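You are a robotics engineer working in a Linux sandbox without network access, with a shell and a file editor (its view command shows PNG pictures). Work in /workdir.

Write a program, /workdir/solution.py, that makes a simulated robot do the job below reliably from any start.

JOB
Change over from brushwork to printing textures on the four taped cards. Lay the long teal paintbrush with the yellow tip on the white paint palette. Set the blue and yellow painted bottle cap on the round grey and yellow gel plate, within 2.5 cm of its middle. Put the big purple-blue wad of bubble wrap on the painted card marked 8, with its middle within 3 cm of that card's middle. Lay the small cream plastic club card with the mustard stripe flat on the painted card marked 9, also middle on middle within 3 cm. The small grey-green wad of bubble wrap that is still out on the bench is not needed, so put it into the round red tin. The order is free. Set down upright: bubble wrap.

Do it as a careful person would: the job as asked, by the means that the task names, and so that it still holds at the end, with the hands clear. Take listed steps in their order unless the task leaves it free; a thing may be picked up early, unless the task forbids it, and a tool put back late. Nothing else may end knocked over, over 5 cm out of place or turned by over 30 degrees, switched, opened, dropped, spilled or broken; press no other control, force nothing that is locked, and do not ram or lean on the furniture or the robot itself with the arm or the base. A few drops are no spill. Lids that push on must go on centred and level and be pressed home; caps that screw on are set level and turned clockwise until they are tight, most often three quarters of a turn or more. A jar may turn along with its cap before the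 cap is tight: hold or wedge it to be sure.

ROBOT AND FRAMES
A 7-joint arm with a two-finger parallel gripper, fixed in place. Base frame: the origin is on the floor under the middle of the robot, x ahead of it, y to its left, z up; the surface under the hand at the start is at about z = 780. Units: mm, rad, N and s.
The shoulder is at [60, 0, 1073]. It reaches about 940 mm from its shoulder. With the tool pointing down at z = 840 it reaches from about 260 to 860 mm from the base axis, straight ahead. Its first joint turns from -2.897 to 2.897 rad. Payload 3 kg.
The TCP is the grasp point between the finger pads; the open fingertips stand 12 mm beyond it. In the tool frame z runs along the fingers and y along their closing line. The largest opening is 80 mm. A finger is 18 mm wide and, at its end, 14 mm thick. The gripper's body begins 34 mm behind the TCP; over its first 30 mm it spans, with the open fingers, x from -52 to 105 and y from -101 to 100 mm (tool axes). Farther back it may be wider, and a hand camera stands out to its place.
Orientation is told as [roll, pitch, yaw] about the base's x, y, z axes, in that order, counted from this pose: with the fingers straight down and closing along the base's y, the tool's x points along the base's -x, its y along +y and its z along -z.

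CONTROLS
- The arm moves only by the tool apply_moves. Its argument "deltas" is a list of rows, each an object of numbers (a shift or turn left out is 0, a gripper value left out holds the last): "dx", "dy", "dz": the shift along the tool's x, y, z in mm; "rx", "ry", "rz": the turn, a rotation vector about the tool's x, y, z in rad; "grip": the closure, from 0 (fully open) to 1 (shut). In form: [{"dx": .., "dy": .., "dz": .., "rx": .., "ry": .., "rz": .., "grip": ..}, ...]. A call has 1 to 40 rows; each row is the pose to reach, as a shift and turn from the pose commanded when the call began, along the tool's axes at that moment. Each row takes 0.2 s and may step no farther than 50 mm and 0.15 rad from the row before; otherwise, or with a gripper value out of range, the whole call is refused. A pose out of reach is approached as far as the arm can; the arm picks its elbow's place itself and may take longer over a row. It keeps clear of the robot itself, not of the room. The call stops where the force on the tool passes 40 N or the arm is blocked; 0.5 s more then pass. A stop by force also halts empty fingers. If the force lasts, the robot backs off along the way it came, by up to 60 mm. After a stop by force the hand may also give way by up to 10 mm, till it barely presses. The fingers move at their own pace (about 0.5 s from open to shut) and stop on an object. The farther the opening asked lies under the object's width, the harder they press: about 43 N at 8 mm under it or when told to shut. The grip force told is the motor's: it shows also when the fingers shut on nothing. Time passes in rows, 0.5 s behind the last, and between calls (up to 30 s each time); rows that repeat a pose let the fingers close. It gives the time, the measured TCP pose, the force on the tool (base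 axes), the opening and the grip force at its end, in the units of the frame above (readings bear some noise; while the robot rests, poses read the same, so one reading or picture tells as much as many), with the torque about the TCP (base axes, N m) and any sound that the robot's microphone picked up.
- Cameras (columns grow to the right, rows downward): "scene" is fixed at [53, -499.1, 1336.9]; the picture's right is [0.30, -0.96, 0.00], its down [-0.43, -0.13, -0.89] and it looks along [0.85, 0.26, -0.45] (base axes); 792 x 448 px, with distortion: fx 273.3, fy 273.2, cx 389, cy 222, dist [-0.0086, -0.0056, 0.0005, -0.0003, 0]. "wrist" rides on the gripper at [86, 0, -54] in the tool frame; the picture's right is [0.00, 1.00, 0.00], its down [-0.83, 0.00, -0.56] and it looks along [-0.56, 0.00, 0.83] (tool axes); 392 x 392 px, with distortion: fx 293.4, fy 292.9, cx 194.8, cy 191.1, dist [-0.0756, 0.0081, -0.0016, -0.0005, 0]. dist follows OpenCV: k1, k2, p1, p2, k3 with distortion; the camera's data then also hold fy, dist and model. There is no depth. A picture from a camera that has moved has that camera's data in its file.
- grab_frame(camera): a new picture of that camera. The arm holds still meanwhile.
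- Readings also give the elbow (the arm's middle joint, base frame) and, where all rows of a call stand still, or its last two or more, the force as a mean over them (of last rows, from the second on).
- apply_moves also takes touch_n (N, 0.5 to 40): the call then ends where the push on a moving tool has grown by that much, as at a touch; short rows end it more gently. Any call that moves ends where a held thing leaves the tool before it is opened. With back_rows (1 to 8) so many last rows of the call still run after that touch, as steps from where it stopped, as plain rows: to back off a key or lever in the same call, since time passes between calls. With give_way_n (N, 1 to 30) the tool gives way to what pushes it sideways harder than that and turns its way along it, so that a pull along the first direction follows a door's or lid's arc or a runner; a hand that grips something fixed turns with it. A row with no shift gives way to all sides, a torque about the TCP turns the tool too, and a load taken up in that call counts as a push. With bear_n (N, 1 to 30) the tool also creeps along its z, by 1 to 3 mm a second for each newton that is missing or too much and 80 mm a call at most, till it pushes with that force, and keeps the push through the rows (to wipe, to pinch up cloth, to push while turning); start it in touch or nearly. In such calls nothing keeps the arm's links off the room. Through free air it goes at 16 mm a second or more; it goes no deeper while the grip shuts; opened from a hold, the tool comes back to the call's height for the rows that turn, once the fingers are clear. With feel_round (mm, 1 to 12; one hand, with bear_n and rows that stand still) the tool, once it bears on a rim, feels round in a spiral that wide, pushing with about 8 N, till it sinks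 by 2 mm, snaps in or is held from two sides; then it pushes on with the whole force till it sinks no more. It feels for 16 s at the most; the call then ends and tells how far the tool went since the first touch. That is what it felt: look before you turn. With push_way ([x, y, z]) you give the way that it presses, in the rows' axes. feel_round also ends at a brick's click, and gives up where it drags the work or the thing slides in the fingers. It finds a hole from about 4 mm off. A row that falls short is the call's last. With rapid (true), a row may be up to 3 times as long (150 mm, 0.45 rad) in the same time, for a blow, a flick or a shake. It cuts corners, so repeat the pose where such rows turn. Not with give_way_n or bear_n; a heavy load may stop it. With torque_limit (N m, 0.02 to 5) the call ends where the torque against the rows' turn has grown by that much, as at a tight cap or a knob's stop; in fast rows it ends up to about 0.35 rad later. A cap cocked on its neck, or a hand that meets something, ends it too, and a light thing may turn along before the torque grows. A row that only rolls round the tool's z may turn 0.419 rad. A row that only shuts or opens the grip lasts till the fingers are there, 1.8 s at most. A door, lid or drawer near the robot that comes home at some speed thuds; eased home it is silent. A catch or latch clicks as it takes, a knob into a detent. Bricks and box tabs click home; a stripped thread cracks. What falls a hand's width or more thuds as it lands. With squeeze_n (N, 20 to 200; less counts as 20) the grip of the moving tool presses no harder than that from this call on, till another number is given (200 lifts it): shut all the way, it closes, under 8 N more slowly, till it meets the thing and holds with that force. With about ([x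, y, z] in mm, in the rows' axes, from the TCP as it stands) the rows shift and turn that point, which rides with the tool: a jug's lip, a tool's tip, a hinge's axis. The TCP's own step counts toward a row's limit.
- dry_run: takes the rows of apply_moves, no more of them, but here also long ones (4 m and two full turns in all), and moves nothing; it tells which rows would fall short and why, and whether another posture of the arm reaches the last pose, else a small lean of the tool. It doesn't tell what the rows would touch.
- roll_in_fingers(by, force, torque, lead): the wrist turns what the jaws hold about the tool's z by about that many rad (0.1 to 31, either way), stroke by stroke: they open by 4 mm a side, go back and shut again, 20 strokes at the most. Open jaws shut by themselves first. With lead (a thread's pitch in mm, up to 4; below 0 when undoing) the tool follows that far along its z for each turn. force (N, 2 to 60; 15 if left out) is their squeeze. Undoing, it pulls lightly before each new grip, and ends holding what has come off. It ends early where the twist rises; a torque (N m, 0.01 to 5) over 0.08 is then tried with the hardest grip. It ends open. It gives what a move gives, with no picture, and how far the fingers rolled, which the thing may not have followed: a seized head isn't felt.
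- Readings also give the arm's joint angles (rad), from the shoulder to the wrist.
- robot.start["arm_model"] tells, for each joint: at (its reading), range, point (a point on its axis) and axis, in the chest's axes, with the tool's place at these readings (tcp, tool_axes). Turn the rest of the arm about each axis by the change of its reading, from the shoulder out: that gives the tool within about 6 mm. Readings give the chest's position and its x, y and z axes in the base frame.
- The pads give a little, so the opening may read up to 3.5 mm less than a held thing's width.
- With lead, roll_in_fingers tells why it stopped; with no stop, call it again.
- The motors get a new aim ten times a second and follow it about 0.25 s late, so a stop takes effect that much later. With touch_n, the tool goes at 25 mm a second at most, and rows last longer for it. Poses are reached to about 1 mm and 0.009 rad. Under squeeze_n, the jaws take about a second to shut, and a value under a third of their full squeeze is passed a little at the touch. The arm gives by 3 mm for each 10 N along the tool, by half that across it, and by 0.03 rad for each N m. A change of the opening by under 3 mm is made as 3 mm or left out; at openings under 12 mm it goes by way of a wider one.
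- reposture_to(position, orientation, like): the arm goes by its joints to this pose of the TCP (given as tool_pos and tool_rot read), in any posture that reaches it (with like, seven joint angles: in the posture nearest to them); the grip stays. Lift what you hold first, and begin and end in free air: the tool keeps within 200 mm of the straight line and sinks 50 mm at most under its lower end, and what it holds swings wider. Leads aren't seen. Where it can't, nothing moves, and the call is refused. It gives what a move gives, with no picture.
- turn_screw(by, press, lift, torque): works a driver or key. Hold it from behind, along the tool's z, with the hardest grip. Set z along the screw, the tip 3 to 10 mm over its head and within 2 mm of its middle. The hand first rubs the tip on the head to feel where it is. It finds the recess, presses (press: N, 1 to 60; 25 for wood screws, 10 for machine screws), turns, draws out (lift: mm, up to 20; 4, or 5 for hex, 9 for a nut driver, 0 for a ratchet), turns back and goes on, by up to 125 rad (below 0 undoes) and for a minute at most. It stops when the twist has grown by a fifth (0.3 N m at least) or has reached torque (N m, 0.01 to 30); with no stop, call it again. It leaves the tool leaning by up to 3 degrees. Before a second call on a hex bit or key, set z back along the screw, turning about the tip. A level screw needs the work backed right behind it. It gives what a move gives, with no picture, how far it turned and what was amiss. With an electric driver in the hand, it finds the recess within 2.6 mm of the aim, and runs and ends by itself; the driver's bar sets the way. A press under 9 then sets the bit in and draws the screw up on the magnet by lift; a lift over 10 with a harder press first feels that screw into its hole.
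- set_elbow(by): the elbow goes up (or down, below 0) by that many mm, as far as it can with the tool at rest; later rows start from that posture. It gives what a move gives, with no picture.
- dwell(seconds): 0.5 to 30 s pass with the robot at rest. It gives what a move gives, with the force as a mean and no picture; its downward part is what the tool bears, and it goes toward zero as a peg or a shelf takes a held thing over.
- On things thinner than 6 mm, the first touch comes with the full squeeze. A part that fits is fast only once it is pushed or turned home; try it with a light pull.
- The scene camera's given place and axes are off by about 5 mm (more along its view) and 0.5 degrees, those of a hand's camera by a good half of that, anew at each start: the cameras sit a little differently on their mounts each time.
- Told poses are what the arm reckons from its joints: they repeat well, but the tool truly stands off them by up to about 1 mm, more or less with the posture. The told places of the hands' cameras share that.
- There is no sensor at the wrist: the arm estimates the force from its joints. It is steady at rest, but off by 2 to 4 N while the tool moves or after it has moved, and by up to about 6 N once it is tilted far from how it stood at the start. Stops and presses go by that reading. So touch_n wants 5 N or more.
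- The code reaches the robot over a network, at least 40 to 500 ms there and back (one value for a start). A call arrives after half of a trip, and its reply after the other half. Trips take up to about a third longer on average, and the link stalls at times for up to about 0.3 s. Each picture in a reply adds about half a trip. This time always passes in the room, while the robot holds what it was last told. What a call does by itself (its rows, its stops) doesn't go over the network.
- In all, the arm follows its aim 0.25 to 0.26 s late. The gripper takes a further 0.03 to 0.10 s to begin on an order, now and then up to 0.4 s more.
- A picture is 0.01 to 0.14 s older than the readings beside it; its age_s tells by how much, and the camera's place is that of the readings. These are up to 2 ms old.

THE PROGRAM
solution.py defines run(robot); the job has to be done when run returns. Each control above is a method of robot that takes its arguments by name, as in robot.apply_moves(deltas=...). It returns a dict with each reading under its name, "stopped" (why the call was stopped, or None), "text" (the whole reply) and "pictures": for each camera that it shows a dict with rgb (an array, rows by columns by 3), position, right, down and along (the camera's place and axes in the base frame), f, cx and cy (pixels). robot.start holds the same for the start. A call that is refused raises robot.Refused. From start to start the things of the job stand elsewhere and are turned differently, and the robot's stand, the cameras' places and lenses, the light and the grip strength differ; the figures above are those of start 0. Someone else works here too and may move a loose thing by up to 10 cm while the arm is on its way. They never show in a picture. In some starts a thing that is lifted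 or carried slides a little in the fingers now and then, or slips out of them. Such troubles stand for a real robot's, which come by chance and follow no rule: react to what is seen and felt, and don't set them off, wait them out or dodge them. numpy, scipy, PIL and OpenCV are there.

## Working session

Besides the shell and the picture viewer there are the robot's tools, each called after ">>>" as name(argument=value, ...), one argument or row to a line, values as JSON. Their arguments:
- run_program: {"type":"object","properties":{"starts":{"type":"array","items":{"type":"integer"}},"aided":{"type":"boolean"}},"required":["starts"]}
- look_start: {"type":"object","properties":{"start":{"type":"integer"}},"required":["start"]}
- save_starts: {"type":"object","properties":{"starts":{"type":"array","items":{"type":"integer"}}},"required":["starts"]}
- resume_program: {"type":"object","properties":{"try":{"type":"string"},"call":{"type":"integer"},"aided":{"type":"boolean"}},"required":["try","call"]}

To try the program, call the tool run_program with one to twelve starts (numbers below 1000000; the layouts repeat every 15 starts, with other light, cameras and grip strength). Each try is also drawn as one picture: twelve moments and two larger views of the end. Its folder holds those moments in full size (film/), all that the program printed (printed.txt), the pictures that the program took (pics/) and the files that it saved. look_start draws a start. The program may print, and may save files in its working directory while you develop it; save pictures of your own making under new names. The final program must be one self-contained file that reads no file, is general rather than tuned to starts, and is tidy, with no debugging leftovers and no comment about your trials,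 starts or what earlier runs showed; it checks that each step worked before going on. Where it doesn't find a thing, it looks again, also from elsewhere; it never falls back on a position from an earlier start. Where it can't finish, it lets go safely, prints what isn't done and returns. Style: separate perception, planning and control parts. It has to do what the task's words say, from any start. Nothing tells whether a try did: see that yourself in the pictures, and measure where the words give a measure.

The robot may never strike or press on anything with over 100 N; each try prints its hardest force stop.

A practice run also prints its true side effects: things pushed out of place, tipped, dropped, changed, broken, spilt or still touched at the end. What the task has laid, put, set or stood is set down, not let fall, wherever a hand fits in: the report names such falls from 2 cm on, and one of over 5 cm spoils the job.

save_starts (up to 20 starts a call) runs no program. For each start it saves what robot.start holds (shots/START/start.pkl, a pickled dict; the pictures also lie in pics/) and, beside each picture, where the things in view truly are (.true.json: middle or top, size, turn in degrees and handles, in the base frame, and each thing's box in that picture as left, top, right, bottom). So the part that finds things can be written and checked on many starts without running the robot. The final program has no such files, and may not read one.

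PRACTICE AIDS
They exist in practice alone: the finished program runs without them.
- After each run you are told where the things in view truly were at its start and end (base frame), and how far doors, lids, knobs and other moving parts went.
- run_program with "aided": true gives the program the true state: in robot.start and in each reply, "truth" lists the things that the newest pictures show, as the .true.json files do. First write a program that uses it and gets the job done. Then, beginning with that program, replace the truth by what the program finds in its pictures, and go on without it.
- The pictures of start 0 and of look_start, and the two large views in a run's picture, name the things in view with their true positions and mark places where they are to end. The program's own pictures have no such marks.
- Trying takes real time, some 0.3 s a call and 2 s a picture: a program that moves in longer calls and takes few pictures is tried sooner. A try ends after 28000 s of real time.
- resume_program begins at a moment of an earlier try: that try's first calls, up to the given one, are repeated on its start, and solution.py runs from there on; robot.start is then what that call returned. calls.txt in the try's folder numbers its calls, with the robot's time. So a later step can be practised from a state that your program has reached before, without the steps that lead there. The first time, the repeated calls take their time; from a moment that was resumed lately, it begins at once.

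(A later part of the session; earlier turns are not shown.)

```bash
cd /workdir && cat src/f_job.py
```

```text
# ======================================================================== the job

SURVEY_SPOTS = np.array([(330, -220), (330, 40), (330, 300), (330, 550), (545, 480), (545, 250), (545, 20),
                         (545, -210), (760, -130), (760, 110), (760, 350)])
SLANTED_SPOTS = np.array([(740, 250), (740, 0)])
LOOK_DISTANCE = 400.0
HOVER = 85.0
ROUNDS, ATTEMPTS = 3, 3


class Scout:
    """Takes the hand camera where it is needed, and keeps what it has found."""

    def __init__(self, arm):
        self.arm, self.level = arm, ROUGH_LEVEL
        self.mount, self.gains, self.backdrop = np.zeros(6), np.ones(3, np.float32), None
        self.things, self.hints, self.points, self.doubted = {}, {}, np.zeros((0, 3)), []
        self.surveys = 0

    def view(self):
        view = self.arm.picture().correct(self.mount)
        view.gains = self.gains
        return view

    def aim(self, spot, slant=0.0, yaws=ALL_ROUND):
        target = np.array([spot[0], spot[1], self.level])
        self.arm.travel(viewpoint(self.arm.kinematics, self.arm.joints, target, LOOK_DISTANCE, slant, yaws))

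    def find(self, kind, look, middle, reach):
        last = self.things.get(kind)
        if kind in WADS:
            return find_wad(kind, look, middle, reach, last, self.backdrop, self.things.get(TIN))
        return find_flat(kind, look, middle, reach, last)

    def note(self, kind, thing):
        """Keeps a sighting of a thing, or that it was not seen."""
        self.things.pop(kind, None)
        self.hints.pop(kind, None)
        if thing:
            self.things[kind], self.hints[kind] = thing, thing.foot
        return thing

    def expect(self, kind, place):
        """Keeps where to look first for a thing that the hand has moved."""
        self.note(kind, None)
        self.hints[kind] = place

    def survey(self, kinds):
        """Looks over the whole bench, each time from other places, and notes where the things are."""
        offset = 70 * level_way(2.4 * self.surveys)[:2] * (self.surveys > 0)
        self.surveys += 1
        views = []
        for spots, slant in ((SURVEY_SPOTS, 0.0), (SLANTED_SPOTS, 0.6)):
            for spot in spots:
                self.aim(spot + offset, slant)
                views.append(self.view())
        if self.backdrop is None:
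            self.learn(views)
        for kind in sorted(kinds, key=lambda kind: kind in WADS):
            self.note(kind, self.find(kind, Look(views, self.level), BENCH_MIDDLE + 5 * UP, BENCH_REACH))

    def learn(self, views):
        """Takes the camera's mount and colours, and the bench's level and looks, from the first survey."""
        self.mount, self.level = calibrate(views)
        self.arm.level, self.gains = self.level, white_balance(views)
        for view in views:
            view.gains = self.gains
        self.backdrop = Backdrop(Look(views, self.level))

    def scan(self, spot, slant=0.0):
        """A picture from over the spot, and four from round that place."""
        self.aim(spot, slant)
        middle, views = self.arm.pose, [self.view()]
        for heading in np.radians([45, 135, 225, 315]):
            self.arm.follow(middle.shifted(52 * level_way(heading)))
            views.append(self.view())
        return Look(views, self.level)

    def locate(self, kind):
        """Finds a thing from close by, and gives it with the pictures of its surroundings."""
        for slant in (0.0, 0.0, 0.3, 0.0):
            if kind not in self.hints:
                self.survey([kind])
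            if kind in self.hints:
                spot = self.hints[kind]
                look = self.scan(spot, slant)
                thing = self.note(kind, self.find(kind, look, spot, 170))
                if thing and apart(thing.foot, spot) < 45:
                    return thing, look
        raise Trouble(f"the {kind.name} was not found")

    def sees(self, thing, look=None):
        """Whether a look, or else a new picture from where the hand is, shows the thing as it stood."""
        fresh = self.find(thing.kind, look or Look([self.view()], self.level), thing.foot, 60)
        return fresh is not None and apart(fresh.foot, thing.foot) < IN_PLACE and fresh.toppled == thing.toppled

    def confirm(self, thing):
        """Raises if a thing seems to have been moved, unless that doubt has proved groundless before."""
        groundless = any(old.kind is thing.kind and apart(old.foot, thing.foot) < 4 for old in self.doubted)
        if not groundless and not self.sees(thing):
            self.doubted.append(thing)
            raise Trouble(f"the {thing.kind.name} is no longer seen where it stood")

    def surroundings(self, place, look, ignored, clutter=np.zeros((0, 3))):
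        """What stands round a place, from the pictures and from what is known."""
        kept = ~look.views[0].shows(self.points, 45) & (self.points[:, 2] > self.level + 30)
        self.points = np.vstack([self.points[kept], raised_points(look.views, self.level)])
        for thing in self.things.values():
            if thing.kind is not TIN:
                on_it = (thing.beyond(self.points) < 12) & (self.points[:, 2] < thing.top[2] + 14)
                self.points = self.points[~on_it]
        known = [thing for thing in self.things.values() if thing.kind not in ignored]
        return Surroundings(Grid.around(place, 240, 3.0), self.level, np.vstack([self.points, clutter]), known)


class Task:
    """Moves one thing to its goal."""
    kind = goal_kind = None
    opening = release = WIDE_OPEN
    tolerance = 0.0

    def __init__(self, arm, scout):
        self.arm, self.scout = arm, scout
        self.missed, self.has_fallen = [], False
        self.trouble = "it was not begun"

    def work(self):
        """Tries till the thing is seen in its place, or the attempts are used up."""
        for _ in range(ATTEMPTS):
            try:
                self.attempt()
                self.trouble = None
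                return
            except Trouble as trouble:
                self.trouble = str(trouble)
                print(f"{self.kind.name}: {trouble}")

    def recheck(self):
        """Looks whether a finished step still holds."""
        try:
            if not self.is_done(self.scout.locate(self.kind)[0], self.scout.things[self.goal_kind]):
                raise Trouble("it is no longer in its place")
        except Trouble as trouble:
            self.trouble = str(trouble)

    def is_done(self, thing, goal):
        return apart(thing.foot, goal.foot) < self.tolerance and not self.has_fallen

    def attempt(self):
        goal, look = self.scout.locate(self.goal_kind)
        puts = self.feasible(*self.puts(goal, look), self.release)
        thing, look = self.ready(goal)
        if self.is_done(thing, goal):
            return
        takes = self.feasible(*self.takes(thing, look), self.opening)
        self.carry(thing, takes, puts, goal.top, goal if self.goal_kind is TIN else None)
        thing, look = self.scout.locate(self.kind)
        if not (self.is_done(thing, goal) and self.scout.sees(goal, look)):
            raise Trouble("it does not lie as it should")

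    def ready(self, goal):
        """Finds the thing and sees to it that it can be taken."""
        return self.scout.locate(self.kind)

    def feasible(self, options, surroundings, opening):
        return feasible(options, self.arm.kinematics, surroundings, opening)

    def carry(self, thing, takes, puts, place, tin=None):
        """Takes the thing and puts it at a place, rather not by a grip that has missed before."""
        for take in takes:
            take.cost += 0.4 * sum(abs(closing @ take.poses[0].turn[:, 1]) > 0.9 for closing in self.missed)
        take, put = best_pair(takes, puts)
        try:
            self.fetch(thing, take)
            self.arm.travel(overhead(self.arm.kinematics, put.poses[0], self.scout.level)[0])
            if tin and rim_shift(tin, self.scout.view()) > IN_PLACE:
                raise Trouble("the tin has been moved")
            self.arm.follow(put.poses[0].shifted(HOVER * UP), step=25)
            self.put(put.poses)
            self.scout.expect(self.kind, place)
            self.has_fallen = False
        except Dropped:
            self.scout.expect(self.kind, self.arm.pose.at_height(self.scout.level).place)
            self.has_fallen = True
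            raise
        finally:
            self.clear_hand(take)

    def fetch(self, thing, take):
        self.arm.travel(take.poses[0].shifted(HOVER * UP))
        self.scout.confirm(thing)
        self.arm.open_to(self.opening)
        self.missed.append(take.poses[0].turn[:, 1])
        self.take(take.poses)
        self.missed.clear()

    def clear_hand(self, take):
        """Sets down what is still held where it was taken, and lifts the open hand away."""
        if self.arm.loaded:
            with contextlib.suppress(Trouble):
                self.arm.travel(take.poses[0].shifted(HOVER * UP))
            with contextlib.suppress(Trouble):
                self.arm.feel_down(self.arm.pose.at_height(take.poses[0].place[2]), 3)
        self.arm.let_go(max(self.arm.opening, self.release))
        self.arm.rise()
        self.arm.open_to(WIDE_OPEN)

    def lift(self):
        self.arm.loaded = True
        self.arm.shift(60 * UP, step=12)

    def leave(self):
        self.arm.let_go(self.release)
        self.arm.shift(70 * UP, step=14)


class PinchTask(Task):
    """A low, rigid thing is taken with the fingertips just over the surface."""

    def takes(self, thing, look):
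        clutter = self.scout.backdrop.clutter(look, thing)
        return self.grips(thing), self.scout.surroundings(thing.foot, look, [self.kind], clutter)

    def puts(self, goal, look):
        return self.rests(goal), self.scout.surroundings(goal.foot, look, [self.kind, self.goal_kind])

    def take(self, poses):
        touch = self.arm.feel_down(poses[0], 8)
        if touch is not None and touch > 3:
            raise Trouble("the fingers did not come down beside it")
        self.arm.shift(2 * UP)
        self.arm.shut(25)
        if abs(self.arm.opening - self.kind.width + 1.5) > 3.5:
            self.arm.open_to(self.opening)
            raise Trouble("the fingers did not close on it")
        self.lift()

    def put(self, poses):
        if self.arm.feel_down(poses[0], 8) is None:
            raise Trouble("nothing bears it")
        self.arm.shift(0.8 * UP)
        self.leave()


class BrushTask(PinchTask):
    kind, goal_kind, opening, release, tolerance = BRUSH, PALETTE, 32.0, 17.0, 35.0

    def grips(self, brush):
        return pinches(brush.foot, brush.heading + np.array([0, np.pi]), pitches(-16, 16))

    def rests(self, palette):
        return [option for askew in (0, 0.2, -0.2) for option in
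                pinches(palette.top, palette.heading + askew + np.array([0, np.pi]), pitches(-16, 16), abs(askew))]


class CapTask(PinchTask):
    kind, goal_kind, opening, release, tolerance = CAP, GEL_PLATE, 45.0, 41.0, 21.0
    tilts = np.radians([-24, -16, -8, 0, 8, 16, 24, 30, 36, 41])

    def grips(self, cap):
        return pinches(cap.foot, ALL_ROUND, self.tilts)

    def rests(self, plate):
        return [option for spot, off in spots_around(plate.top, [9, 15])
                for option in pinches(spot, ALL_ROUND, self.tilts, (off / 25) ** 2)]


class WadTask(Task):
    """A soft wad is clasped over its middle with an upright hand, so that it stays upright."""
    grip_height = lying_grip_height = 0.0

    def is_done(self, wad, goal):
        return super().is_done(wad, goal) and not wad.toppled

    def takes(self, wad, look):
        options = clasps(wad.foot + self.grip_height * UP, pitches(-16, 16))
        return options, self.scout.surroundings(wad.foot, look, [self.kind])

    def ready(self, goal):
        for _ in range(4):
            wad, look = self.scout.locate(self.kind)
            if not wad.toppled or self.is_done(wad, goal):
                return wad, look
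            self.stand_up(wad, look, self.standing_place(goal))
        raise Trouble("it does not stand up")

    def stand_up(self, wad, look, place):
        """Stands a toppled wad up at a place; one that the leaning hand can't get at is only turned."""
        here = self.scout.surroundings(wad.foot, look, [self.kind])
        there = self.scout.surroundings(place, self.scout.scan(place), [self.kind])
        takes = self.feasible(self.tip_grips(wad), here, self.opening)
        puts = [Option([Pose(place + self.grip_height * UP, hand_turn(yaw, pitch))], 0, 2 * (pitch + 0.7))
                for yaw in ALL_ROUND for pitch in pitches(-40, -32)]
        if not takes:
            grips = [grip for heading in ALL_ROUND for grip in self.tip_grips(Thing(self.kind, place, heading))]
            handy = best(self.feasible(grips, there, self.opening)).poses[0].turn[:, 2]
            takes = self.feasible(self.waist_grips(wad), here, self.opening)
            puts = self.waist_grips(Thing(self.kind, place, np.arctan2(-handy[1], -handy[0])))
        self.carry(wad, takes, self.feasible(puts, there, self.release), place)

    def tip_grips(self, wad):
        """The hand leans over a toppled wad's tip, so that it can swing through a right angle."""
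        place = (wad.foot + (self.grip_height - self.kind.height / 2) * level_way(wad.heading)
                 + self.lying_grip_height * UP)
        return [Option([Pose(place, hand_turn(wad.heading, pitch))], 0, 2 * (1 - pitch))
                for pitch in np.radians([44, 49, 54])]

    def waist_grips(self, wad):
        place = wad.foot + self.lying_grip_height * UP
        return [Option([Pose(place, hand_turn(wad.heading + turn))], turn) for turn in (0, np.pi)]

    def take(self, poses):
        if self.arm.follow(poses[0], step=5, touch_n=6):
            raise Trouble("the fingers came down on it")
        for _ in range(6):
            before = self.arm.opening
            self.arm.shut(20)
            if before - self.arm.opening < 1:
                break
        if self.arm.opening < 5:
            self.arm.open_to(self.opening)
            raise Trouble("the fingers did not close on it")
        self.lift()

    def put(self, poses):
        self.arm.feel_down(poses[0], 1.5, force=5)
        self.leave()


class BigWadTask(WadTask):
    kind, goal_kind, tolerance = BIG_WAD, CARD_8, 24.0
    grip_height, lying_grip_height = 53.0, 25.0

    def puts(self, card, look):
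        options = [option for spot, off in spots_around(card.top, [10])
                   for option in clasps(spot + self.grip_height * UP, pitches(-16, 16), off / 40)]
        return options, self.scout.surroundings(card.foot, look, [self.kind, self.goal_kind])

    def standing_place(self, card):
        return card.top


class SmallWadTask(WadTask):
    kind, goal_kind, opening, release, tolerance = SMALL_WAD, TIN, 64.0, 46.0, 62.0
    grip_height, lying_grip_height = 52.0, 18.0
    stood_at = None

    def is_done(self, wad, tin):
        return apart(wad.foot, tin.foot) < self.tolerance

    def takes(self, wad, look):
        self.stood_at = wad.foot
        return super().takes(wad, look)

    def puts(self, tin, look):
        surroundings = self.scout.surroundings(tin.foot, look, [self.kind], tin_contents(look, tin))
        options = []
        for spot, off in spots_around(tin.foot + 2 * UP, [12, 24]):
            crowding = max(0.0, 36 - surroundings.gap(spot + np.outer([30, 50, 65], UP)).min()) / 20
            options += clasps(spot + (self.grip_height + 2) * UP, pitches(-16, 16), crowding)
        return options, surroundings

    def standing_place(self, tin):
        return self.scout.things[self.kind].foot if self.stood_at is None else self.stood_at


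class CardTask(Task):
    """The club card is taken by its faces, with a leaning hand, and let down on the lower pad."""
    kind, goal_kind, opening, release, tolerance = CLUB_CARD, CARD_9, WEDGE_OPENING, SLIDE_OPENING, 24.0

    def is_done(self, card, goal):
        return super().is_done(card, goal) and card.foot[2] < goal.foot[2] + 6

    def takes(self, card, look):
        """The end that overhangs its support least is best; the other must first be pushed in."""
        self.scout.aim(card.foot, np.radians(48), card.heading + np.radians([-90, 90]))
        support = find_support(card, self.scout.view(), self.scout.level)
        options = []
        for end, side in itertools.product((1, -1), repeat=2):
            push = float(np.clip(-end * support * 1.7, 0, 22))
            options.append(Option(wedge_poses(card, end * level_way(card.heading), side, push), side, push / 30))
        return options, self.scout.surroundings(card.foot, look, [self.kind])

    def puts(self, card, look):
        options = [Option(laying_poses(card.top, level_way(card.heading + turn), side), side, 0.6 * abs(np.sin(turn)))
                   for turn in ALL_ROUND for side in (1, -1)]
        return options, self.scout.surroundings(card.foot, look, [self.kind, self.goal_kind])

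    def take(self, poses):
        arm = self.arm
        touch = arm.feel_down(poses[0], 6, force=5)
        if touch is None or abs(touch) > 5:
            raise Trouble("the lower finger did not come down on the bench")
        poses = [pose.shifted((touch + 0.3) * UP) for pose in poses]
        arm.follow(poses[1], step=2)
        arm.shut(20)
        arm.follow(*poses[2:], step=4)
        arm.shift(-3 * UP)
        arm.open_to(12)
        along, across = arm.pose.turn[:, 2], arm.pose.turn[:, 1]
        arm.shift(9 * along + 6 * np.sign(across[2]) * across, step=3)
        arm.shut(20)
        self.lift()

    def put(self, poses):
        arm = self.arm
        if arm.feel_down(poses[0], 10, force=5) is None:
            arm.loaded = False
            raise Dropped("there was no card in the fingers")
        arm.shift(0.5 * UP)
        arm.let_go(self.release)
        arm.follow(*poses[1:], step=4)
        arm.shift(60 * UP, step=15)


def run(robot):
    arm = Arm(robot)
    scout = Scout(arm)
    tasks = [task(arm, scout) for task in (SmallWadTask, BrushTask, BigWadTask, CapTask, CardTask)]
    with contextlib.suppress(Trouble):
        scout.survey([kind for task in tasks for kind in (task.kind, task.goal_kind)])
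    for _ in range(ROUNDS):
        for task in tasks:
            if task.trouble:
                task.work()
        for task in tasks:
            if not task.trouble:
                task.recheck()
        if not any(task.trouble for task in tasks):
            print("All five things were seen in their places.")
            return
    for task in tasks:
        if task.trouble:
            print(f"Not done: the {task.kind.name} to the {task.goal_kind.name}, since {task.trouble}.")
```

```bash
cd /workdir && cat src/d_plan.py
```

```text
# ======================================================================== planning

STRETCHED_ELBOW = 0.5
LOWEST_TRAVEL, HIGHEST_TRAVEL = 170.0, 250.0
HAND_BOXES = (((-19, 19), (-101, 101), (-55, -34)), ((-28, 28), (-102, 102), (-112, -55)),
              ((-52, -28), (-18, 18), (-85, -44)), ((72, 113), (-16, 16), (-85, -45)),
              ((25, 75), (-8, 8), (-100, -68)), ((0, 70), (-70, 0), (-140, -104)),
              ((-45, 45), (-45, 45), (-200, -104)))


class Kinematics:
    """Forward and inverse kinematics from the arm model that the robot reports."""

    def __init__(self, start):
        model = start["arm_model"]
        chest, axes = np.array(start["chest position"]), np.array(start["chest axes"]).T
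        self.zero = np.array(model["at"])
        self.low, self.high = np.array(model["range"]).T
        self.points = chest + np.array(model["point"]) @ axes.T
        self.axes = unit(np.array(model["axis"]) @ axes.T)
        self.tcp = chest + axes @ np.array(model["tcp"])
        self.tool = Rotation.from_matrix(axes @ np.array(model["tool_axes"]).T).as_matrix()
        self.shoulder = self.points[1]

    def forward(self, joints):
        """Tool places and turns, and the joints' points and axes, for rows of joint angles."""
        turn = np.tile(np.eye(3), (len(joints), 1, 1))
        shift = np.zeros((len(joints), 3))
        points, axes = [], []
        for point, axis, angle in zip(self.points, self.axes, (joints - self.zero).T):
            points.append(turn @ point + shift)
            axes.append(turn @ axis)
            turn = turn @ Rotation.from_rotvec(np.outer(angle, axis)).as_matrix()
            shift = points[-1] - turn @ point
        return turn @ self.tcp + shift, turn @ self.tool, np.stack(points, 1), np.stack(axes, 1)

    def natural(self, places, turns):
        """Elbow-up postures that face the given poses."""
        bearing = np.arctan2(places[:, 1] - self.shoulder[1], places[:, 0] - self.shoulder[0])
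        roll = bearing - np.arctan2(-turns[:, 0, 1], turns[:, 1, 1])
        middle = (self.low[6] + self.high[6]) / 2
        joints = np.tile([0.0, 0.3, 0.0, 2.0, 0.0, 1.0, 0.0], (len(places), 1))
        joints[:, 0], joints[:, 6] = bearing, middle + wrapped(roll - middle)
        return joints

    def inverse(self, places, turns, seeds=None):
        """Joint angles for many poses, and the room (rad) they leave; the room is -1 out of reach."""
        joints = self.natural(places, turns) if seeds is None else seeds.copy()
        for step in range(60):
            at, facing, points, axes = self.forward(joints)
            twist = Rotation.from_matrix(turns @ facing.transpose(0, 2, 1)).as_rotvec()
            error = np.hstack([(places - at) / 400, twist])
            jacobian = np.concatenate([np.cross(axes, at[:, None] - points) / 400, axes], 2)
            solver = jacobian @ np.linalg.inv(jacobian.transpose(0, 2, 1) @ jacobian + 2e-4 * np.eye(6))
            wish = (np.maximum(self.low + 0.35 - joints, 0) - np.maximum(joints - self.high + 0.35, 0))
            wish[:, 2] -= 0.15 * joints[:, 2]
            wish *= 0.5 * (step < 45)
            error_left = error - np.einsum("nji,nj->ni", jacobian, wish)
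            change = wish + np.einsum("nji,ni->nj", solver, error_left)
            change *= np.minimum(1, 0.3 / (np.abs(change).max(1, keepdims=True) + 1e-9))
            joints = np.clip(joints + change, self.low, self.high)
            joints[:, 3] = np.maximum(joints[:, 3], STRETCHED_ELBOW)
        room = np.minimum(joints - self.low, self.high - joints).min(1)
        room = np.minimum(room, joints[:, 3] - STRETCHED_ELBOW)
        return joints, np.where(np.abs(error).max(1) < 0.002, room, -1.0)

    def postures(self, poses, seeds=None):
        return self.inverse(np.array([pose.place for pose in poses]), np.array([pose.turn for pose in poses]), seeds)

    def drawn_in(self, joints):
        """The pose and posture with the hand high and near the robot, and the first and last joint as given."""
        posture = np.array([joints[0], -0.2, 0.0, 2.27, 0.0, 1.07, joints[6]])
        places, turns = self.forward(posture[None])[:2]
        return Pose(places[0], turns[0]), posture


def overhead(kinematics, pose, level):
    """The pose and posture over a pose from which the arm can travel, as high as it reaches well."""
    poses = [pose.at_height(max(pose.place[2], level + z)) for z in np.linspace(HIGHEST_TRAVEL, LOWEST_TRAVEL, 5)]
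    postures, room = kinematics.postures(poses)
    choice = np.minimum(room, 0.2).argmax()
    return poses[choice], postures[choice]


def viewpoint(kinematics, joints, target, distance, slant=0.0, yaws=ALL_ROUND):
    """A pose in easy reach from which the hand camera looks at the target, leaning by about slant."""
    options = list(itertools.product(yaws, np.radians(np.arange(0, 50, 8))))
    turns = [hand_turn(yaw, CAMERA_TILT - lean) for yaw, lean in options]
    poses = [Pose(target - turn @ (distance * CAMERA_AXES[:, 2] + CAMERA_PLACE), turn) for turn in turns]
    postures, room = kinematics.postures(poses)
    cost = (np.abs(np.array(options)[:, 1] - slant) + 0.06 * np.abs(postures - joints).max(1)
            + 3 * np.maximum(0.35 - room, 0))
    return poses[cost.argmin()]


def box_points(boxes, spacing):
    """Points on the faces of boxes."""
    points = []
    for box in boxes:
        ticks = [np.linspace(low, high, int((high - low) / spacing) + 2) for low, high in box]
        lattice = np.array(list(itertools.product(*ticks)))
        points.append(lattice[(np.isclose(lattice[..., None], box)).any((1, 2))])
    return np.vstack(points)


def finger_points(opening):
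    inner = opening / 2
    one = box_points((((-9, 9), (inner, inner + FINGER_THICKNESS), (-6, FINGERTIP)),
                      ((-10, 10), (inner, inner + 26), (-34, -6))), 6)
    return np.vstack([one, one * [1, -1, 1]])


class Surroundings:
    """The distance to the bench, and to what stands on it near a place."""

    def __init__(self, grid, level, edge, points, things):
        self.grid, self.level, self.edge = grid, level, edge
        tops = np.full(grid.shape, level)
        cells = np.round(grid.cell(points)).astype(int)
        inside = ((cells >= 0) & (cells < grid.shape)).all(1)
        np.maximum.at(tops, tuple(cells[inside].T), points[inside, 2])
        for thing in things:
            beyond = thing.beyond(grid.places())
            covered = np.abs(beyond + 2) < 3 if thing.kind is TIN else beyond < 1
            tops[covered] = np.maximum(tops[covered], thing.top[2])
        solid = level + grid.step * np.arange(80) < tops[..., None]
        solid[0, 0, 0] = True
        self.gaps = (ndimage.distance_transform_edt(~solid) - ndimage.distance_transform_edt(solid)) * grid.step

    def gap(self, points):
        cells = np.concatenate([self.grid.cell(points), (points[..., 2:] - self.level) / self.grid.step], -1)
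        return ndimage.map_coordinates(self.gaps, np.moveaxis(cells, -1, 0), order=1, mode="nearest")

    def headroom(self, points):
        """How far points are over the bench's top; three times as far before its edge is as good."""
        return np.maximum(points[..., 2] - self.level, (self.edge - points[..., 0]) / 3)


@dataclass
class Option:
    """One way to take or to put a thing. Two options go together when they have the same hold."""
    poses: list
    hold: float
    cost: float = 0.0
    safety: float = 0.0

    @property
    def merit(self):
        return np.sqrt(self.safety) - self.cost


def feasible(options, kinematics, surroundings, opening):
    """The options that can be done, with their safety: 1 with ample room for hand, fingers and joints."""
    places = np.array([[pose.place for pose in option.poses] for option in options])
    turns = np.array([[pose.turn for pose in option.poses] for option in options])

    def spread(points):
        return np.einsum("nkij,pj->nkpi", turns, points) + places[:, :, None]

    body, fingers = spread(box_points(HAND_BOXES, 14)), spread(finger_points(opening))
    finger_room = (surroundings.gap(fingers) + 3) / 15
    tips = fingers[..., 2] < surroundings.level + 22
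    margins = [(surroundings.gap(body).min((1, 2)) - 3) / 22,
               (surroundings.headroom(body).min((1, 2)) - 1) / 3,
               np.where(tips, np.maximum(finger_room, 0.1 + finger_room / 10), finger_room).min((1, 2))]
    safety = np.minimum(np.min(margins, 0), 1)
    above = places[:, -1] * [1, 1, 0] + (surroundings.level + LOWEST_TRAVEL) * UP
    stages = [(places[:, stage], turns[:, stage]) for stage in {0, places.shape[1] // 2}]
    for place, turn in stages + [(above, turns[:, -1])]:
        hopeful = safety > 0
        if hopeful.any():
            room = kinematics.inverse(place[hopeful], turn[hopeful])[1]
            safety[hopeful] = np.minimum(safety[hopeful], np.where(room > 0.04, 0.4 + 2.5 * room, 0))
    for option, value in zip(options, safety):
        option.safety = value
    return [option for option in options if option.safety > 0]


def best(options):
    if not options:
        raise Trouble("there is no room for the hand")
    return max(options, key=lambda option: option.merit)


def best_pair(takes, puts):
    """The take and the put with one hold of which the worse is best."""
    holds = {option.hold for option in takes} & {option.hold for option in puts}
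    if not holds:
        raise Trouble("there is no room for the hand")
    pairs = [[best([option for option in options if option.hold == hold]) for options in (takes, puts)]
             for hold in sorted(holds)]
    return max(pairs, key=lambda pair: 3 * min(pair[0].merit, pair[1].merit) + pair[0].merit + pair[1].merit)


def fingertips_on(place, turn):
    """The pose over a place in which the lowest corner of the fingertips is level with it."""
    return Pose(place + (9 * abs(turn[2, 0]) - FINGERTIP * turn[2, 2]) * UP, turn)


def spots_around(middle, radii):
    """The middle and rings of places round it, each with its distance from the middle."""
    rings = [(middle + radius * level_way(heading), radius) for radius in radii for heading in ALL_ROUND[::4]]
    return [(middle, 0)] + rings


def leaning_hand(edge, outward, lean, side, opening, depth):
    """The hand leans outward, and a card's edge lies on its lower pad, depth up from the tip."""
    along = -outward * np.sin(lean) - UP * np.cos(lean)
    lower = outward * np.cos(lean) - UP * np.sin(lean)
    turn = np.column_stack([np.cross(side * lower, along), side * lower, along])
    return Pose(edge + (depth - FINGERTIP) * along - opening / 2 * lower, turn)


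def pitches(low, high):
    return np.radians(np.arange(low, high + 1, 8))


def pinches(place, yaws, tilts, cost=0.0):
    """Options with the fingertips just over the surface at a place."""
    return [Option([fingertips_on(place + 2 * UP, hand_turn(yaw, pitch))], pitch, cost + 0.3 * abs(pitch))
            for yaw, pitch in itertools.product(yaws, tilts)]


def clasps(place, tilts, cost=0.0, yaws=ALL_ROUND):
    """Options with the TCP at a place."""
    return [Option([Pose(place, hand_turn(yaw, pitch))], pitch, cost + 0.5 * abs(pitch))
            for yaw, pitch in itertools.product(yaws, tilts)]


WEDGE_LEAN = np.radians(28)
WEDGE_OPENING = 22.5
RAISING_STAGES = 7
PERCH = 16.0
CARD_DEPTH = 16.0
SLIDE_OPENING = 24.0


def wedge_poses(card, outward, side, push=0.0, perch=PERCH):
    """The way to take a card by its faces: feeling for the bench, round its end, and up about its far end.

    Beside a card on a perch the lower finger finds the bench; at the bench's edge it feels on the card itself.
    """
    length = card.kind.length
    wedged = leaning_hand(card.foot + (length / 2 - push) * outward, outward, WEDGE_LEAN, side, WEDGE_OPENING, 10.0)
    poses = [wedged.shifted((8 + push) * outward), wedged]
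    if not perch:
        probe = wedged.shifted((PERCH + card.kind.height) * UP - 62 * outward)
        poses[:0] = [probe, probe.shifted(5 * UP), poses[0].shifted((PERCH + 6) * UP)]
    for height in np.linspace(perch + 3, 77, RAISING_STAGES):
        inward = max(length - np.sqrt(length ** 2 - height ** 2) - 9, -1.0)
        poses.append(wedged.shifted((height - perch) * UP - inward * outward))
    return poses


def laying_poses(middle, outward, side, depth=CARD_DEPTH):
    """The way to lay a card: far end down, near end lowered on the lower pad, and out from under it."""
    length = CLUB_CARD.length
    far_end = middle - (length / 2 - 9) * outward

    def stage(slope, lean, opening, depth):
        edge = far_end + length * (outward * np.cos(np.radians(slope)) + UP * np.sin(np.radians(slope)))
        return leaning_hand(edge, outward, np.radians(lean), side, opening, depth)

    poses = [stage(50, 40, 0, depth)]
    poses += [stage(slope, np.interp(slope, [13, 42], [30, 40]), SLIDE_OPENING, np.interp(slope, [13, 42], [10, depth]))
              for slope in (42, 34, 26, 19, 13)]
    return poses + [poses[-1].shifted(20 * outward)]


LANE = 110.0
OVER_THE_EDGE = np.array([-1.0, 0.0, 0.0])
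TURN_PER_SLIDE = 0.01


def berths(wood, kinematics, pose_at):
    """Places on the bench's edge with a clear lane to them, at which the arm easily takes a pose."""
    places = wood.grid.points(wood.level)
    lane = np.abs(places[:, 0, 0] - wood.edge - LANE / 2) < LANE / 2
    spots = [np.array([wood.edge, *place[1:]]) for place in places[0, wood.room[lane].min(0) > 65][::4]]
    if spots:
        room = [kinematics.postures([pose_at(spot).shifted(z * UP) for spot in spots])[1] for z in (0, LOWEST_TRAVEL)]
        spots = list(itertools.compress(spots, np.min(room, 0) > 0.35))
    if not spots:
        raise Trouble("there is no free place at the bench's edge")
    return spots


def way_towards(wood, start, goals, reach):
    """The place, at most reach from the start, on the way to a goal that keeps best to the bare wood."""
    room = np.minimum(wood.room, wood.grid.places()[..., 0] - wood.edge)
    effort, totals = 1 + (np.maximum(60 - room, 0) / 10) ** 2, np.full(room.shape, np.inf)
    for goal in goals:
        totals[wood.grid.nearest(goal)] = 0
    for _ in range(sum(room.shape)):
        straight = ndimage.minimum_filter(totals, footprint=ndimage.generate_binary_structure(2, 1))
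        totals = np.min([totals, straight + effort, ndimage.minimum_filter(totals, 3) + np.sqrt(2) * effort], 0)
    cell, around = wood.grid.nearest(start), np.pad(totals, 1, constant_values=np.inf)
    while totals[cell] > 0 and apart(wood.grid.place(cell), start) < reach:
        step = np.unravel_index(around[cell[0]:cell[0] + 3, cell[1]:cell[1] + 3].argmin(), (3, 3))
        cell = tuple(np.add(cell, step) - 1)
    return np.append(wood.grid.place(cell), start[2])


def askew(card, way):
    """The least turn that lays a card's length along a way."""
    return wrapped(2 * (np.arctan2(way[1], way[0]) - card.heading)) / 2


def next_slide(card, wood, spots, reach):
    """The shift and turn that bring a card nearer to lying lengthwise over the edge at one of the spots."""
    inside, turn = card.foot[0] - wood.edge, askew(card, OVER_THE_EDGE)
    if inside < LANE + 25 and min(abs(spot[1] - card.foot[1]) for spot in spots) < 25:
        shift = (inside - (12 if abs(turn) < 0.2 + 0.005 * inside else LANE + 50)) * OVER_THE_EDGE
    else:
        shift = way_towards(wood, card.foot, [spot - LANE * OVER_THE_EDGE for spot in spots], reach) - card.foot
        turn = askew(card, shift)
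    most = TURN_PER_SLIDE * np.linalg.norm(shift)
    return shift, np.clip(turn, -most, most)


def slides(place, shift, turn):
    """Options with the fingertips pressing on a place, which they shift and turn."""
    return [Option([fingertips_on(place + part * shift, hand_turn(yaw + part * turn, pitch)) for part in (0, 0.5, 1)],
                   pitch, abs(pitch)) for yaw, pitch in itertools.product(ALL_ROUND, pitches(-16, 40))]


def tipping_pose(spot):
    """The hand lies nearly level before a spot on the bench's edge, with its fingertips just over the top."""
    return fingertips_on(spot + 2 * UP - 28 * OVER_THE_EDGE, hand_turn(np.pi, np.radians(-78)))
```

```bash
cd /workdir && cat src/c_bench.py src/c_find.py
```

```text
# ======================================================================== perception: the bench

TIN_INSIDE = (44, 33, 22)


class Backdrop:
    """The bench from above without its loose things: the painted mat, bare wood round it, and the front edge."""

    def __init__(self, look):
        self.look, self.level, self.grid = look, look.level, Grid.around(BENCH_MIDDLE, BENCH_REACH, 2.0)
        mosaic, seen = look.mosaic(self.grid, look.level)
        covered = seen & (unlike(hue(cv2.GaussianBlur(mosaic, (0, 0), 5)), hue(WOOD)) > 0.2)
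        core = ndimage.distance_transform_edt(ndimage.binary_fill_holes(covered)) * self.grid.step > 125
        self.mat = seen & (ndimage.distance_transform_edt(~core) * self.grid.step < 135)
        self.rgb = np.where(self.mat[..., None], mosaic, WOOD).astype(np.float32)
        bluer = np.median(ndimage.gaussian_filter1d(hue(mosaic[:len(mosaic) // 2])[..., 1], 1.5, 0, order=1), 1)
        self.edge = self.grid.place((bluer.argmin(), 0))[0]

    def is_mat(self, place):
        return self.mat[self.grid.nearest(place)]

    def at(self, places):
        cells = self.grid.cell(places)[..., ::-1].astype(np.float32)
        return cv2.remap(self.rgb, cells, None, cv2.INTER_LINEAR, borderValue=tuple(WOOD))

    def clutter(self, look, thing):
        """Points on the low things that lie round a thing, which only their colour tells from the bench."""
        grid = Grid.around(thing.foot, 70, 2.0)
        other = unlike(hue(look.mosaic(grid, self.level + 5)[0]), hue(self.at(grid.places()))) > 0.3
        return grid.points(self.level + 10)[other & (thing.beyond(grid.places()) > 5)]

    def behind(self, view, tin):
        """The picture as it would be without the loose things, and which of its pixels look into the tin."""
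        rgb = self.at(view.places_seen(self.level))
        in_tin = tin.beyond(view.places_seen(tin.top[2])) < 0 if tin else np.zeros(view.clear.shape, bool)
        rgb[in_tin] = TIN_INSIDE
        return rgb, in_tin


class BareWood:
    """For each place on the bench, how far it is from all that lies there but one thing; negative inside."""

    def __init__(self, look, edge, thing, others):
        self.level, self.edge, self.grid = look.level, edge, Grid.around(BENCH_MIDDLE, BENCH_REACH, 4.0)
        mosaic, seen = look.mosaic(self.grid, look.level + 4)
        places, blue = self.grid.places(), cv2.GaussianBlur(hue(mosaic)[..., 1], (0, 0), 1) - hue(WOOD)[1]
        bare = seen & ((blue < 0.22) | (thing.beyond(places) < 10) | (places[..., 0] < edge + 10))
        for other in others:
            bare &= other.beyond(places) > 0
        self.room = (ndimage.distance_transform_edt(bare) - ndimage.distance_transform_edt(~bare)) * self.grid.step


def tin_contents(look, tin):
    """Points on what already stands in the tin, which is all bluer than the tin's inside."""
    grid = Grid.around(tin.foot, tin.kind.width / 2, 2.0)
    points = grid.points(tin.foot[2] + 30)
    rgb = look.views[0].sample(points, look.views[0].rgb)[0]
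    return points[(hue(cv2.GaussianBlur(rgb, (0, 0), 1))[..., 1] > -0.03) & (tin.beyond(points) < -15)]


def rim_shift(tin, view):
    """How far from where the tin stood a picture shows its red rim."""
    grid = Grid.around(tin.foot, tin.kind.width, 2.0)
    redness = hue(view.sample(grid.points(tin.top[2]), view.rgb)[0])[..., 0]
    beyond = tin.beyond(grid.places())
    scores = cv2.filter2D(np.clip(redness, 0.3, 0.7), -1, 1.0 * (np.abs(beyond + 1) < 2) - (np.abs(beyond + 7) < 2))
    return apart(grid.place(np.unravel_index(scores.argmax(), grid.shape)), tin.foot)


# ======================================================================== perception: flat things

def peaks(scores, spacing, count):
    """The cells of the highest local maxima."""
    cells = np.argwhere((scores == ndimage.maximum_filter(scores, 2 * int(spacing) + 1)) & (scores > 0))
    return [tuple(cell) for cell in cells[np.argsort(-scores[tuple(cells.T)])[:count]]]


@dataclass(frozen=True)
class Patch:
    """A box or an oval of one colour, in a thing's own frame."""
    is_oval: bool
    colour: tuple
    middle: tuple
    size: tuple
    degrees: float = 0.0

    def cover(self, places, softness):
        local, half = np.abs(turned(places - self.middle, -np.radians(self.degrees))), np.array(self.size) / 2
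        beyond = (np.linalg.norm(local / half, axis=-1) - 1) * half.min() if self.is_oval else (local - half).max(-1)
        return (1 - np.tanh(beyond / softness))[..., None] / 2


oval, box = functools.partial(Patch, True), functools.partial(Patch, False)


class Sketch:
    """How a thing looks from above, as patches painted over each other.

    The grain is its finest detail, and a match with less than the least merit is something else.
    """

    def __init__(self, grain, least_merit, *patches):
        self.grain, self.least_merit, self.patches = grain, least_merit, patches
        self.half = np.max([np.abs(patch.middle) + np.array(patch.size) / 2 for patch in patches], 0)
        self.extent = np.linalg.norm(self.half)
        self.is_plain = len(patches) == 1
        is_round = all(patch.is_oval and patch.middle == (0, 0) for patch in patches)
        count = 1 if is_round else int(4 * self.extent / grain) + 8
        self.headings = np.arange(count) * 2 * np.pi / count

    def paint(self, places, softness):
        """The colour at places, weighted by how far the thing covers them, and that cover."""
        colour, cover = np.zeros(3), 0
        for patch in self.patches:
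            part = patch.cover(places, softness)
            colour, cover = colour + part * (vivid(patch.colour) - colour), cover + part * (1 - cover)
        return colour, cover


TEAL, TAPE, PAPER, INK = (55, 95, 130), (32, 128, 220), (205, 206, 204), (42, 42, 46)
BLUE_PAINT, PALE_YELLOW, ORANGE = (58, 100, 215), (205, 198, 130), (210, 160, 45)
SKETCHES = {
    BRUSH: Sketch(
        2, 0.2, box(TEAL, (-23, 0), (154, 4)), oval(TEAL, (-5, 0), (118, 6)), box(TEAL, (32, 0), (44, 6)),
        box((162, 152, 150), (68, 0), (28, 4.5)), oval((195, 168, 75), (90, 0), (18, 7))),
    CAP: Sketch(
        2, 0.34, oval((42, 43, 110), (0, 0), (30, 30)), oval((182, 172, 132), (-3, -3), (23, 14), -54)),
    CLUB_CARD: Sketch(
        3, 0.19, box((195, 175, 135), (0, 0), (86, 54)), box((127, 100, 28), (30.8, 0), (24.4, 54)),
        box((150, 132, 100), (-12, 13.5), (45, 5)), box((176, 156, 118), (-12, -11), (46, 22))),
    PALETTE: Sketch(
        4, 0.1, box((182, 176, 189), (0, 0), (140, 111)),
        *[oval((148, 143, 160), (along, -36), (25, 25)) for along in (-54, -27, 0, 27)],
        oval((204, 192, 22), (53, -37), (27, 23)), oval((166, 110, 21), (-50, -41), (24, 8), 35),
        oval((43, 43, 72), (-29, -42), (12, 8)), oval((74, 116, 80), (2, -42), (15, 7), 20),
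        oval((31, 107, 119), (25, 33), (24, 45), 9), oval((79, 92, 102), (-3, 19), (11, 24), -20)),
    GEL_PLATE: Sketch(
        3, 0.1, oval((148, 133, 115), (0, 0), (74, 74)), oval(ORANGE, (-15, -20), (35, 21), -31),
        oval(ORANGE, (-30, -4), (9, 19)), oval((209, 204, 87), (20, -13), (21, 32), -6),
        oval((177, 152, 58), (-20, 14), (12, 19)), oval((20, 16, 39), (-1, 4), (14, 15)),
        oval((71, 60, 91), (-3, 19), (17, 11))),
    TIN: Sketch(
        4, 0.06, oval((145, 98, 55), (0, 0), (164, 164)), oval((100, 35, 25), (0, 0), (141, 141)),
        oval((20, 12, 10), (0, 0), (137, 137)), oval((52, 42, 32), (0, 0), (90, 90))),
    CARD_8: Sketch(
        4, 0.28, box(TAPE, (0, 1), (152, 108)), box(PAPER, (0, 1), (132, 89)),
        oval(INK, (40.5, 2), (13, 12)), oval(INK, (40.5, -9), (14, 13)),
        oval(PAPER, (40.5, 3), (6, 8)), oval(PAPER, (40.5, -10), (7, 9)),
        box(PALE_YELLOW, (6, 33), (42, 15)), oval(BLUE_PAINT, (-19, 7), (65, 25), -41),
        oval(BLUE_PAINT, (13, -24), (37, 17), -24), oval(BLUE_PAINT, (-40, -24), (22, 28)),
        oval((82, 158, 220), (-22, -16), (56, 22), -25)),
    CARD_9: Sketch(
        4, 0.28, box(TAPE, (-10, -1), (130, 92), 4), box(PAPER, (0, 1), (130, 71), 4),
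        oval(INK, (-22, 5), (15, 17)), oval(INK, (-20, -3), (7, 16), -30), oval(PAPER, (-22, 5), (6, 12)),
        oval((165, 185, 210), (48, -37), (60, 22), 27), box(PALE_YELLOW, (-28, -28), (70, 15), 6),
        oval(BLUE_PAINT, (38, -13), (42, 25), 24), oval((75, 115, 155), (9, -10), (50, 15), 33),
        oval(BLUE_PAINT, (-32, -12), (18, 8), 25)),
}
UNDERSIDES = {CAP: Sketch(2, 0.32, oval((66, 58, 64), (0, 0), (31, 31))),
              CLUB_CARD: Sketch(3, 0.46, box((185, 163, 120), (0, 0), (86, 54)))}
DIMMEST, BRIGHTEST = 0.45, 1.8
IN_PLACE = 12.0


def sweep(sketch, images):
    """How well the sketch matches at each cell of some level images, and at which heading."""
    size = images.shape[1:3]
    planes = np.concatenate([images, images.sum(3, keepdims=True), (images ** 2).sum(3, keepdims=True)], 3)
    spectra = fft.rfft2(np.moveaxis(planes, 3, 0))
    radius = int(sketch.extent / sketch.grain) + 1
    places = Grid.around((0, 0), radius * sketch.grain, sketch.grain).places()
    best, best_heading = np.zeros(images.shape[:3], np.float32), np.zeros(images.shape[:3])
    for heading in sketch.headings:
        colour, cover = sketch.paint(turned(places, -heading), 0.7 * sketch.grain)
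        colour, weight = colour / (cover + 1e-6), cover ** 4
        mean = (colour * weight).sum((0, 1)) / weight.sum()
        pattern = float(np.sum(weight * (colour - mean) ** 2))
        colour -= mean.mean()
        power = float(np.sum(weight * colour ** 2))
        kernels = np.moveaxis(np.dstack([weight * colour, weight]), 2, 0).astype(np.float32)
        kernels = fft.rfft2(kernels, size).conj()[:, None]
        cross = fft.irfft2((spectra[:3] * kernels[:3]).sum(0), size)
        sums, squares = fft.irfft2(spectra[3:] * kernels[3], size)
        gain = np.clip(cross / power, DIMMEST, BRIGHTEST)
        misfit = squares - sums ** 2 / float(3 * weight.sum()) - gain * (2 * cross - gain * power)
        score = 1 / (1 + np.abs(misfit) / (gain ** 2 * pattern))
        score -= 0.6 * np.array([cv2.blur(plane, (9, 9)) for plane in score])
        best_heading[score > best] = heading
        best = np.maximum(best, score)
    return np.roll(best, radius, (1, 2)), np.roll(best_heading, radius, (1, 2))


def sweep_plain(sketch, images):
    """As sweep, for a sketch of one colour: an even patch of that colour with an edge all round it."""
    lightness = images.mean(3, keepdims=True) + 20
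    edges = np.tanh(np.linalg.norm(np.concatenate(np.gradient(images, axis=(1, 2)), 3) / lightness, axis=3) / 0.12)
    alike = np.exp(-0.5 * (unlike(unit(images + 10), unit(vivid(sketch.patches[0].colour) + 10)) / 0.25) ** 2)
    places = Grid.around((0, 0), (int(sketch.extent / sketch.grain) + 2) * sketch.grain, sketch.grain).places()
    scores = []
    for heading in sketch.headings:
        cover = sketch.paint(turned(places, -heading), sketch.grain)[1][..., 0]
        rim, core = (cover * (1 - cover)) ** 3, 1.0 * (cover > 0.98)
        scores.append([cv2.filter2D(edge, -1, rim / rim.sum()) ** 2 * cv2.filter2D(even, -1, core / core.sum())
                       for edge, even in zip(edges, alike * (1 - edges))])
    return np.max(scores, 0), sketch.headings[np.argmax(scores, 0)]


class SketchFit:
    """Compares a sketch, laid at a pose (x, y, z of its face, heading) and with a slope, with pictures."""

    def __init__(self, sketch, slope=(0.0, 0.0)):
        self.step, self.is_plain, self.slope = max(1.0, 0.5 * sketch.grain), sketch.is_plain, slope
        self.leeway = np.diag([4, 4, 0, 4 / sketch.extent * (len(sketch.headings) > 1)])[[0, 1, 3]]
        self.places = Grid(-sketch.half - 7, sketch.half + 7, self.step).places()
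        self.colour, self.cover = sketch.paint(self.places, 1.3 * self.step)
        self.inside = self.cover[..., 0] > 0.04
        self.veils = (self.cover * np.dstack([self.places, np.ones(self.inside.shape)]))[:, :, None] * np.ones((3, 1))

    def parts(self, view, pose):
        """Where the picture shows the thing, its own colours there, and those that it hides."""
        points = np.dstack([turned(self.places, pose[3]), self.places @ self.slope]) + pose[:3]
        values, seen = view.sample(points, view.vivid)
        margin = np.dstack([values, values ** 2, np.ones_like(values[..., 0])]) * (seen & ~self.inside)[..., None]
        margin = cv2.GaussianBlur(margin, (0, 0), 3.5 / self.step) + 1e-4 * margin.mean((0, 1)) + 1e-9
        mean = margin[..., :3] / margin[..., 6:]
        spread = np.sqrt(np.abs(margin[..., 3:6] / margin[..., 6:] - mean ** 2))
        behind, used = np.clip(values, mean - spread, mean + spread), seen & self.inside
        return used, (values - (1 - self.cover) * behind)[used], (self.cover * behind)[used]

    def unveiled(self, used, colours):
        """Colours less the even or sloping grey that glare or shade may have laid over them."""
        veils = self.veils[used].reshape(-1, 3)
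        amounts = np.linalg.solve(veils.T @ veils + 1e-3 * np.eye(3), veils.T @ colours.ravel())
        return colours - (veils @ amounts).reshape(-1, 3)

    def misfit(self, used, own):
        colour, own = self.unveiled(used, self.colour[used]), self.unveiled(used, own)
        return own - colour * np.clip(np.sum(own * colour) / (np.sum(colour ** 2) + 1e-9), DIMMEST, BRIGHTEST)

    def refined(self, view, pose):
        """The nearby pose, at the same height, that fits a picture best."""
        def misfits(change):
            used, own, _ = self.parts(view, pose + change @ self.leeway)
            misfit = np.zeros(self.colour.shape)
            misfit[used] = self.misfit(used, own)
            return np.append(np.arcsinh(misfit / 40), change)

        change = np.zeros(3)
        for probe in (0.4, 0.3, 0.2, 0.15, 0.1, 0.1):
            slopes = np.array([misfits(change + probe * way) - misfits(change - probe * way) for way in np.eye(3)])
            change -= 2.6 * probe * np.linalg.solve(slopes @ slopes.T, slopes @ misfits(change))
        return pose + change @ self.leeway

    def score(self, view, pose):
        """The share that the sketch explains, of what neither the background nor one plain colour does."""
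        used, own, hidden = self.parts(view, pose)
        cover = self.cover[used]
        if cover.sum() < 0.6 * self.cover.sum():
            return 0.0
        rests = [own - hidden]
        if not self.is_plain:
            rests.append(self.unveiled(used, own - cover * np.sum(own * cover, 0) / np.sum(cover ** 2)))
        return 1 - np.sum(self.misfit(used, own) ** 2) / (min(np.sum(rest ** 2) for rest in rests) + 1e-9)


def sketch_candidates(sketch, views, middle, reach, z):
    """The poses at which the pictures, each on its own, are most like the sketch."""
    cells = fft.next_fast_len(int(2 * min(reach + sketch.extent, 290) / sketch.grain), real=True)
    grids = [Grid.around(middle if reach < 200 else view.target(z), (cells - 1) * sketch.grain / 2, sketch.grain)
             for view in views]
    samples = [view.sample(grid.points(z), view.vivid) for view, grid in zip(views, grids)]
    scores, headings = (sweep_plain if sketch.is_plain else sweep)(sketch, np.array([values for values, _ in samples]))
    found = []
    for view, grid, (_, seen), score, heading in zip(views, grids, samples, scores, headings):
        for cell in peaks(score * seen * (apart(grid.places(), middle) < reach), 12 / sketch.grain, 3):
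            found.append((score[cell], view, np.array([*grid.place(cell), z, heading[cell]])))
    return sorted(found, key=lambda candidate: -candidate[0])[:12]


def crossing(views, poses):
    """The one pose that pictures agree on: where their lines of sight to it cross."""
    poses = np.array(poses)
    rays = unit(poses[:, :3] - [view.place for view in views])
    across = np.eye(3) - rays[:, :, None] * rays[:, None]
    weak = np.diag([0, 0, 0.002])
    place = np.linalg.solve(across.sum(0) + weak, np.einsum("nij,nj->i", across, poses[:, :3]) + weak @ poses[0, :3])
    return np.append(place, poses[0, 3] + np.median(wrapped(poses[:, 3] - poses[0, 3])))


def agreed(fit, views, pose):
    """The pose fitted to all pictures that show the thing about as well as the best one."""
    for _ in range(2):
        poses = [fit.refined(view, pose) for view in views]
        scores = np.array([fit.score(view, pose) for view, pose in zip(views, poses)])
        good = np.flatnonzero(scores >= scores.max() - 0.15)
        pose = crossing([views[i] for i in good], [poses[i] for i in good])
    return pose


def convincing(matches, least_merit, last):
    """The best match that is good enough; where the thing was last seen, a fainter one will do."""
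    for merit, thing in sorted(matches, key=lambda match: -match[0]):
        if merit > least_merit * (0.3 if last and apart(thing.foot, last.foot) < IN_PLACE else 1):
            return thing
    return None


def shown_before(sketch, pose, likeness, before):
    """Whether an earlier look has about as good a match of the sketch at a pose."""
    views = before.best_views(pose[:3])
    return bool(views) and any(old > 0.7 * likeness for old, *_ in sketch_candidates(sketch, views, pose, 12, pose[2]))


def find_flat(kind, look, middle, reach, last, before=None):
    """The best match of a kind's sketch in any one picture, then fitted to all pictures that agree.

    With an earlier look it is the plain underside that is sought, among what has come since then.
    """
    upturned = before is not None
    sketch = (UNDERSIDES if upturned else SKETCHES)[kind]
    fit, matches = SketchFit(sketch), []
    for likeness, view, pose in sketch_candidates(sketch, look.views, middle, reach, middle[2] + kind.height):
        pose = fit.refined(view, pose)
        if not (upturned and shown_before(sketch, pose, likeness, before)):
            matches.append((likeness * fit.score(view, pose), Thing(kind, pose[:3] - kind.height * UP, pose[3])))
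    thing = convincing(matches, sketch.least_merit, last if last and last.upturned == upturned else None)
    if thing is None:
        return None
    pose = agreed(fit, look.best_views(thing.top) or look.views, np.append(thing.top, thing.heading))
    foot = pose[:3] - kind.height * UP
    if upturned and abs(foot[2] - look.level) > 30:
        return None
    if foot[2] < look.level + 7 and kind is not CLUB_CARD:
        foot[2] = look.level
    return Thing(kind, foot, pose[3], upturned=upturned)


def find_slope(card, view):
    """How a club card rises along its length and its width, from a slanted picture."""
    def score(slope):
        fit = SketchFit((UNDERSIDES if card.upturned else SKETCHES)[CLUB_CARD], slope)
        return fit.score(view, fit.refined(view, np.append(card.top, card.heading)))

    slopes = [slope * level_way(heading)[:2] for slope in (0.1, 0.2, 0.3) for heading in ALL_ROUND[::3]]
    return max([np.zeros(2)] + slopes, key=score)


def find_support(card, view, level):
    """How far along a raised club card the teal roll lies that shows under it in a slanted picture."""
    across = level_way(card.heading + np.pi / 2)
    across *= np.sign((view.place - card.foot) @ across)
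    along = np.arange(-42, 43, 2.0)
    points = card.foot + along[:, None, None] * level_way(card.heading) + np.arange(6, 26, 2.0)[:, None] * across
    points[..., 2] = level
    rgb = view.sample(points, view.rgb)[0]
    teal = ndimage.gaussian_filter1d((rgb[..., 1] - rgb[..., 0]).max(1), 4)
    return along[teal.argmax()] if abs(along[teal.argmax()]) < 22 else 0.0
```

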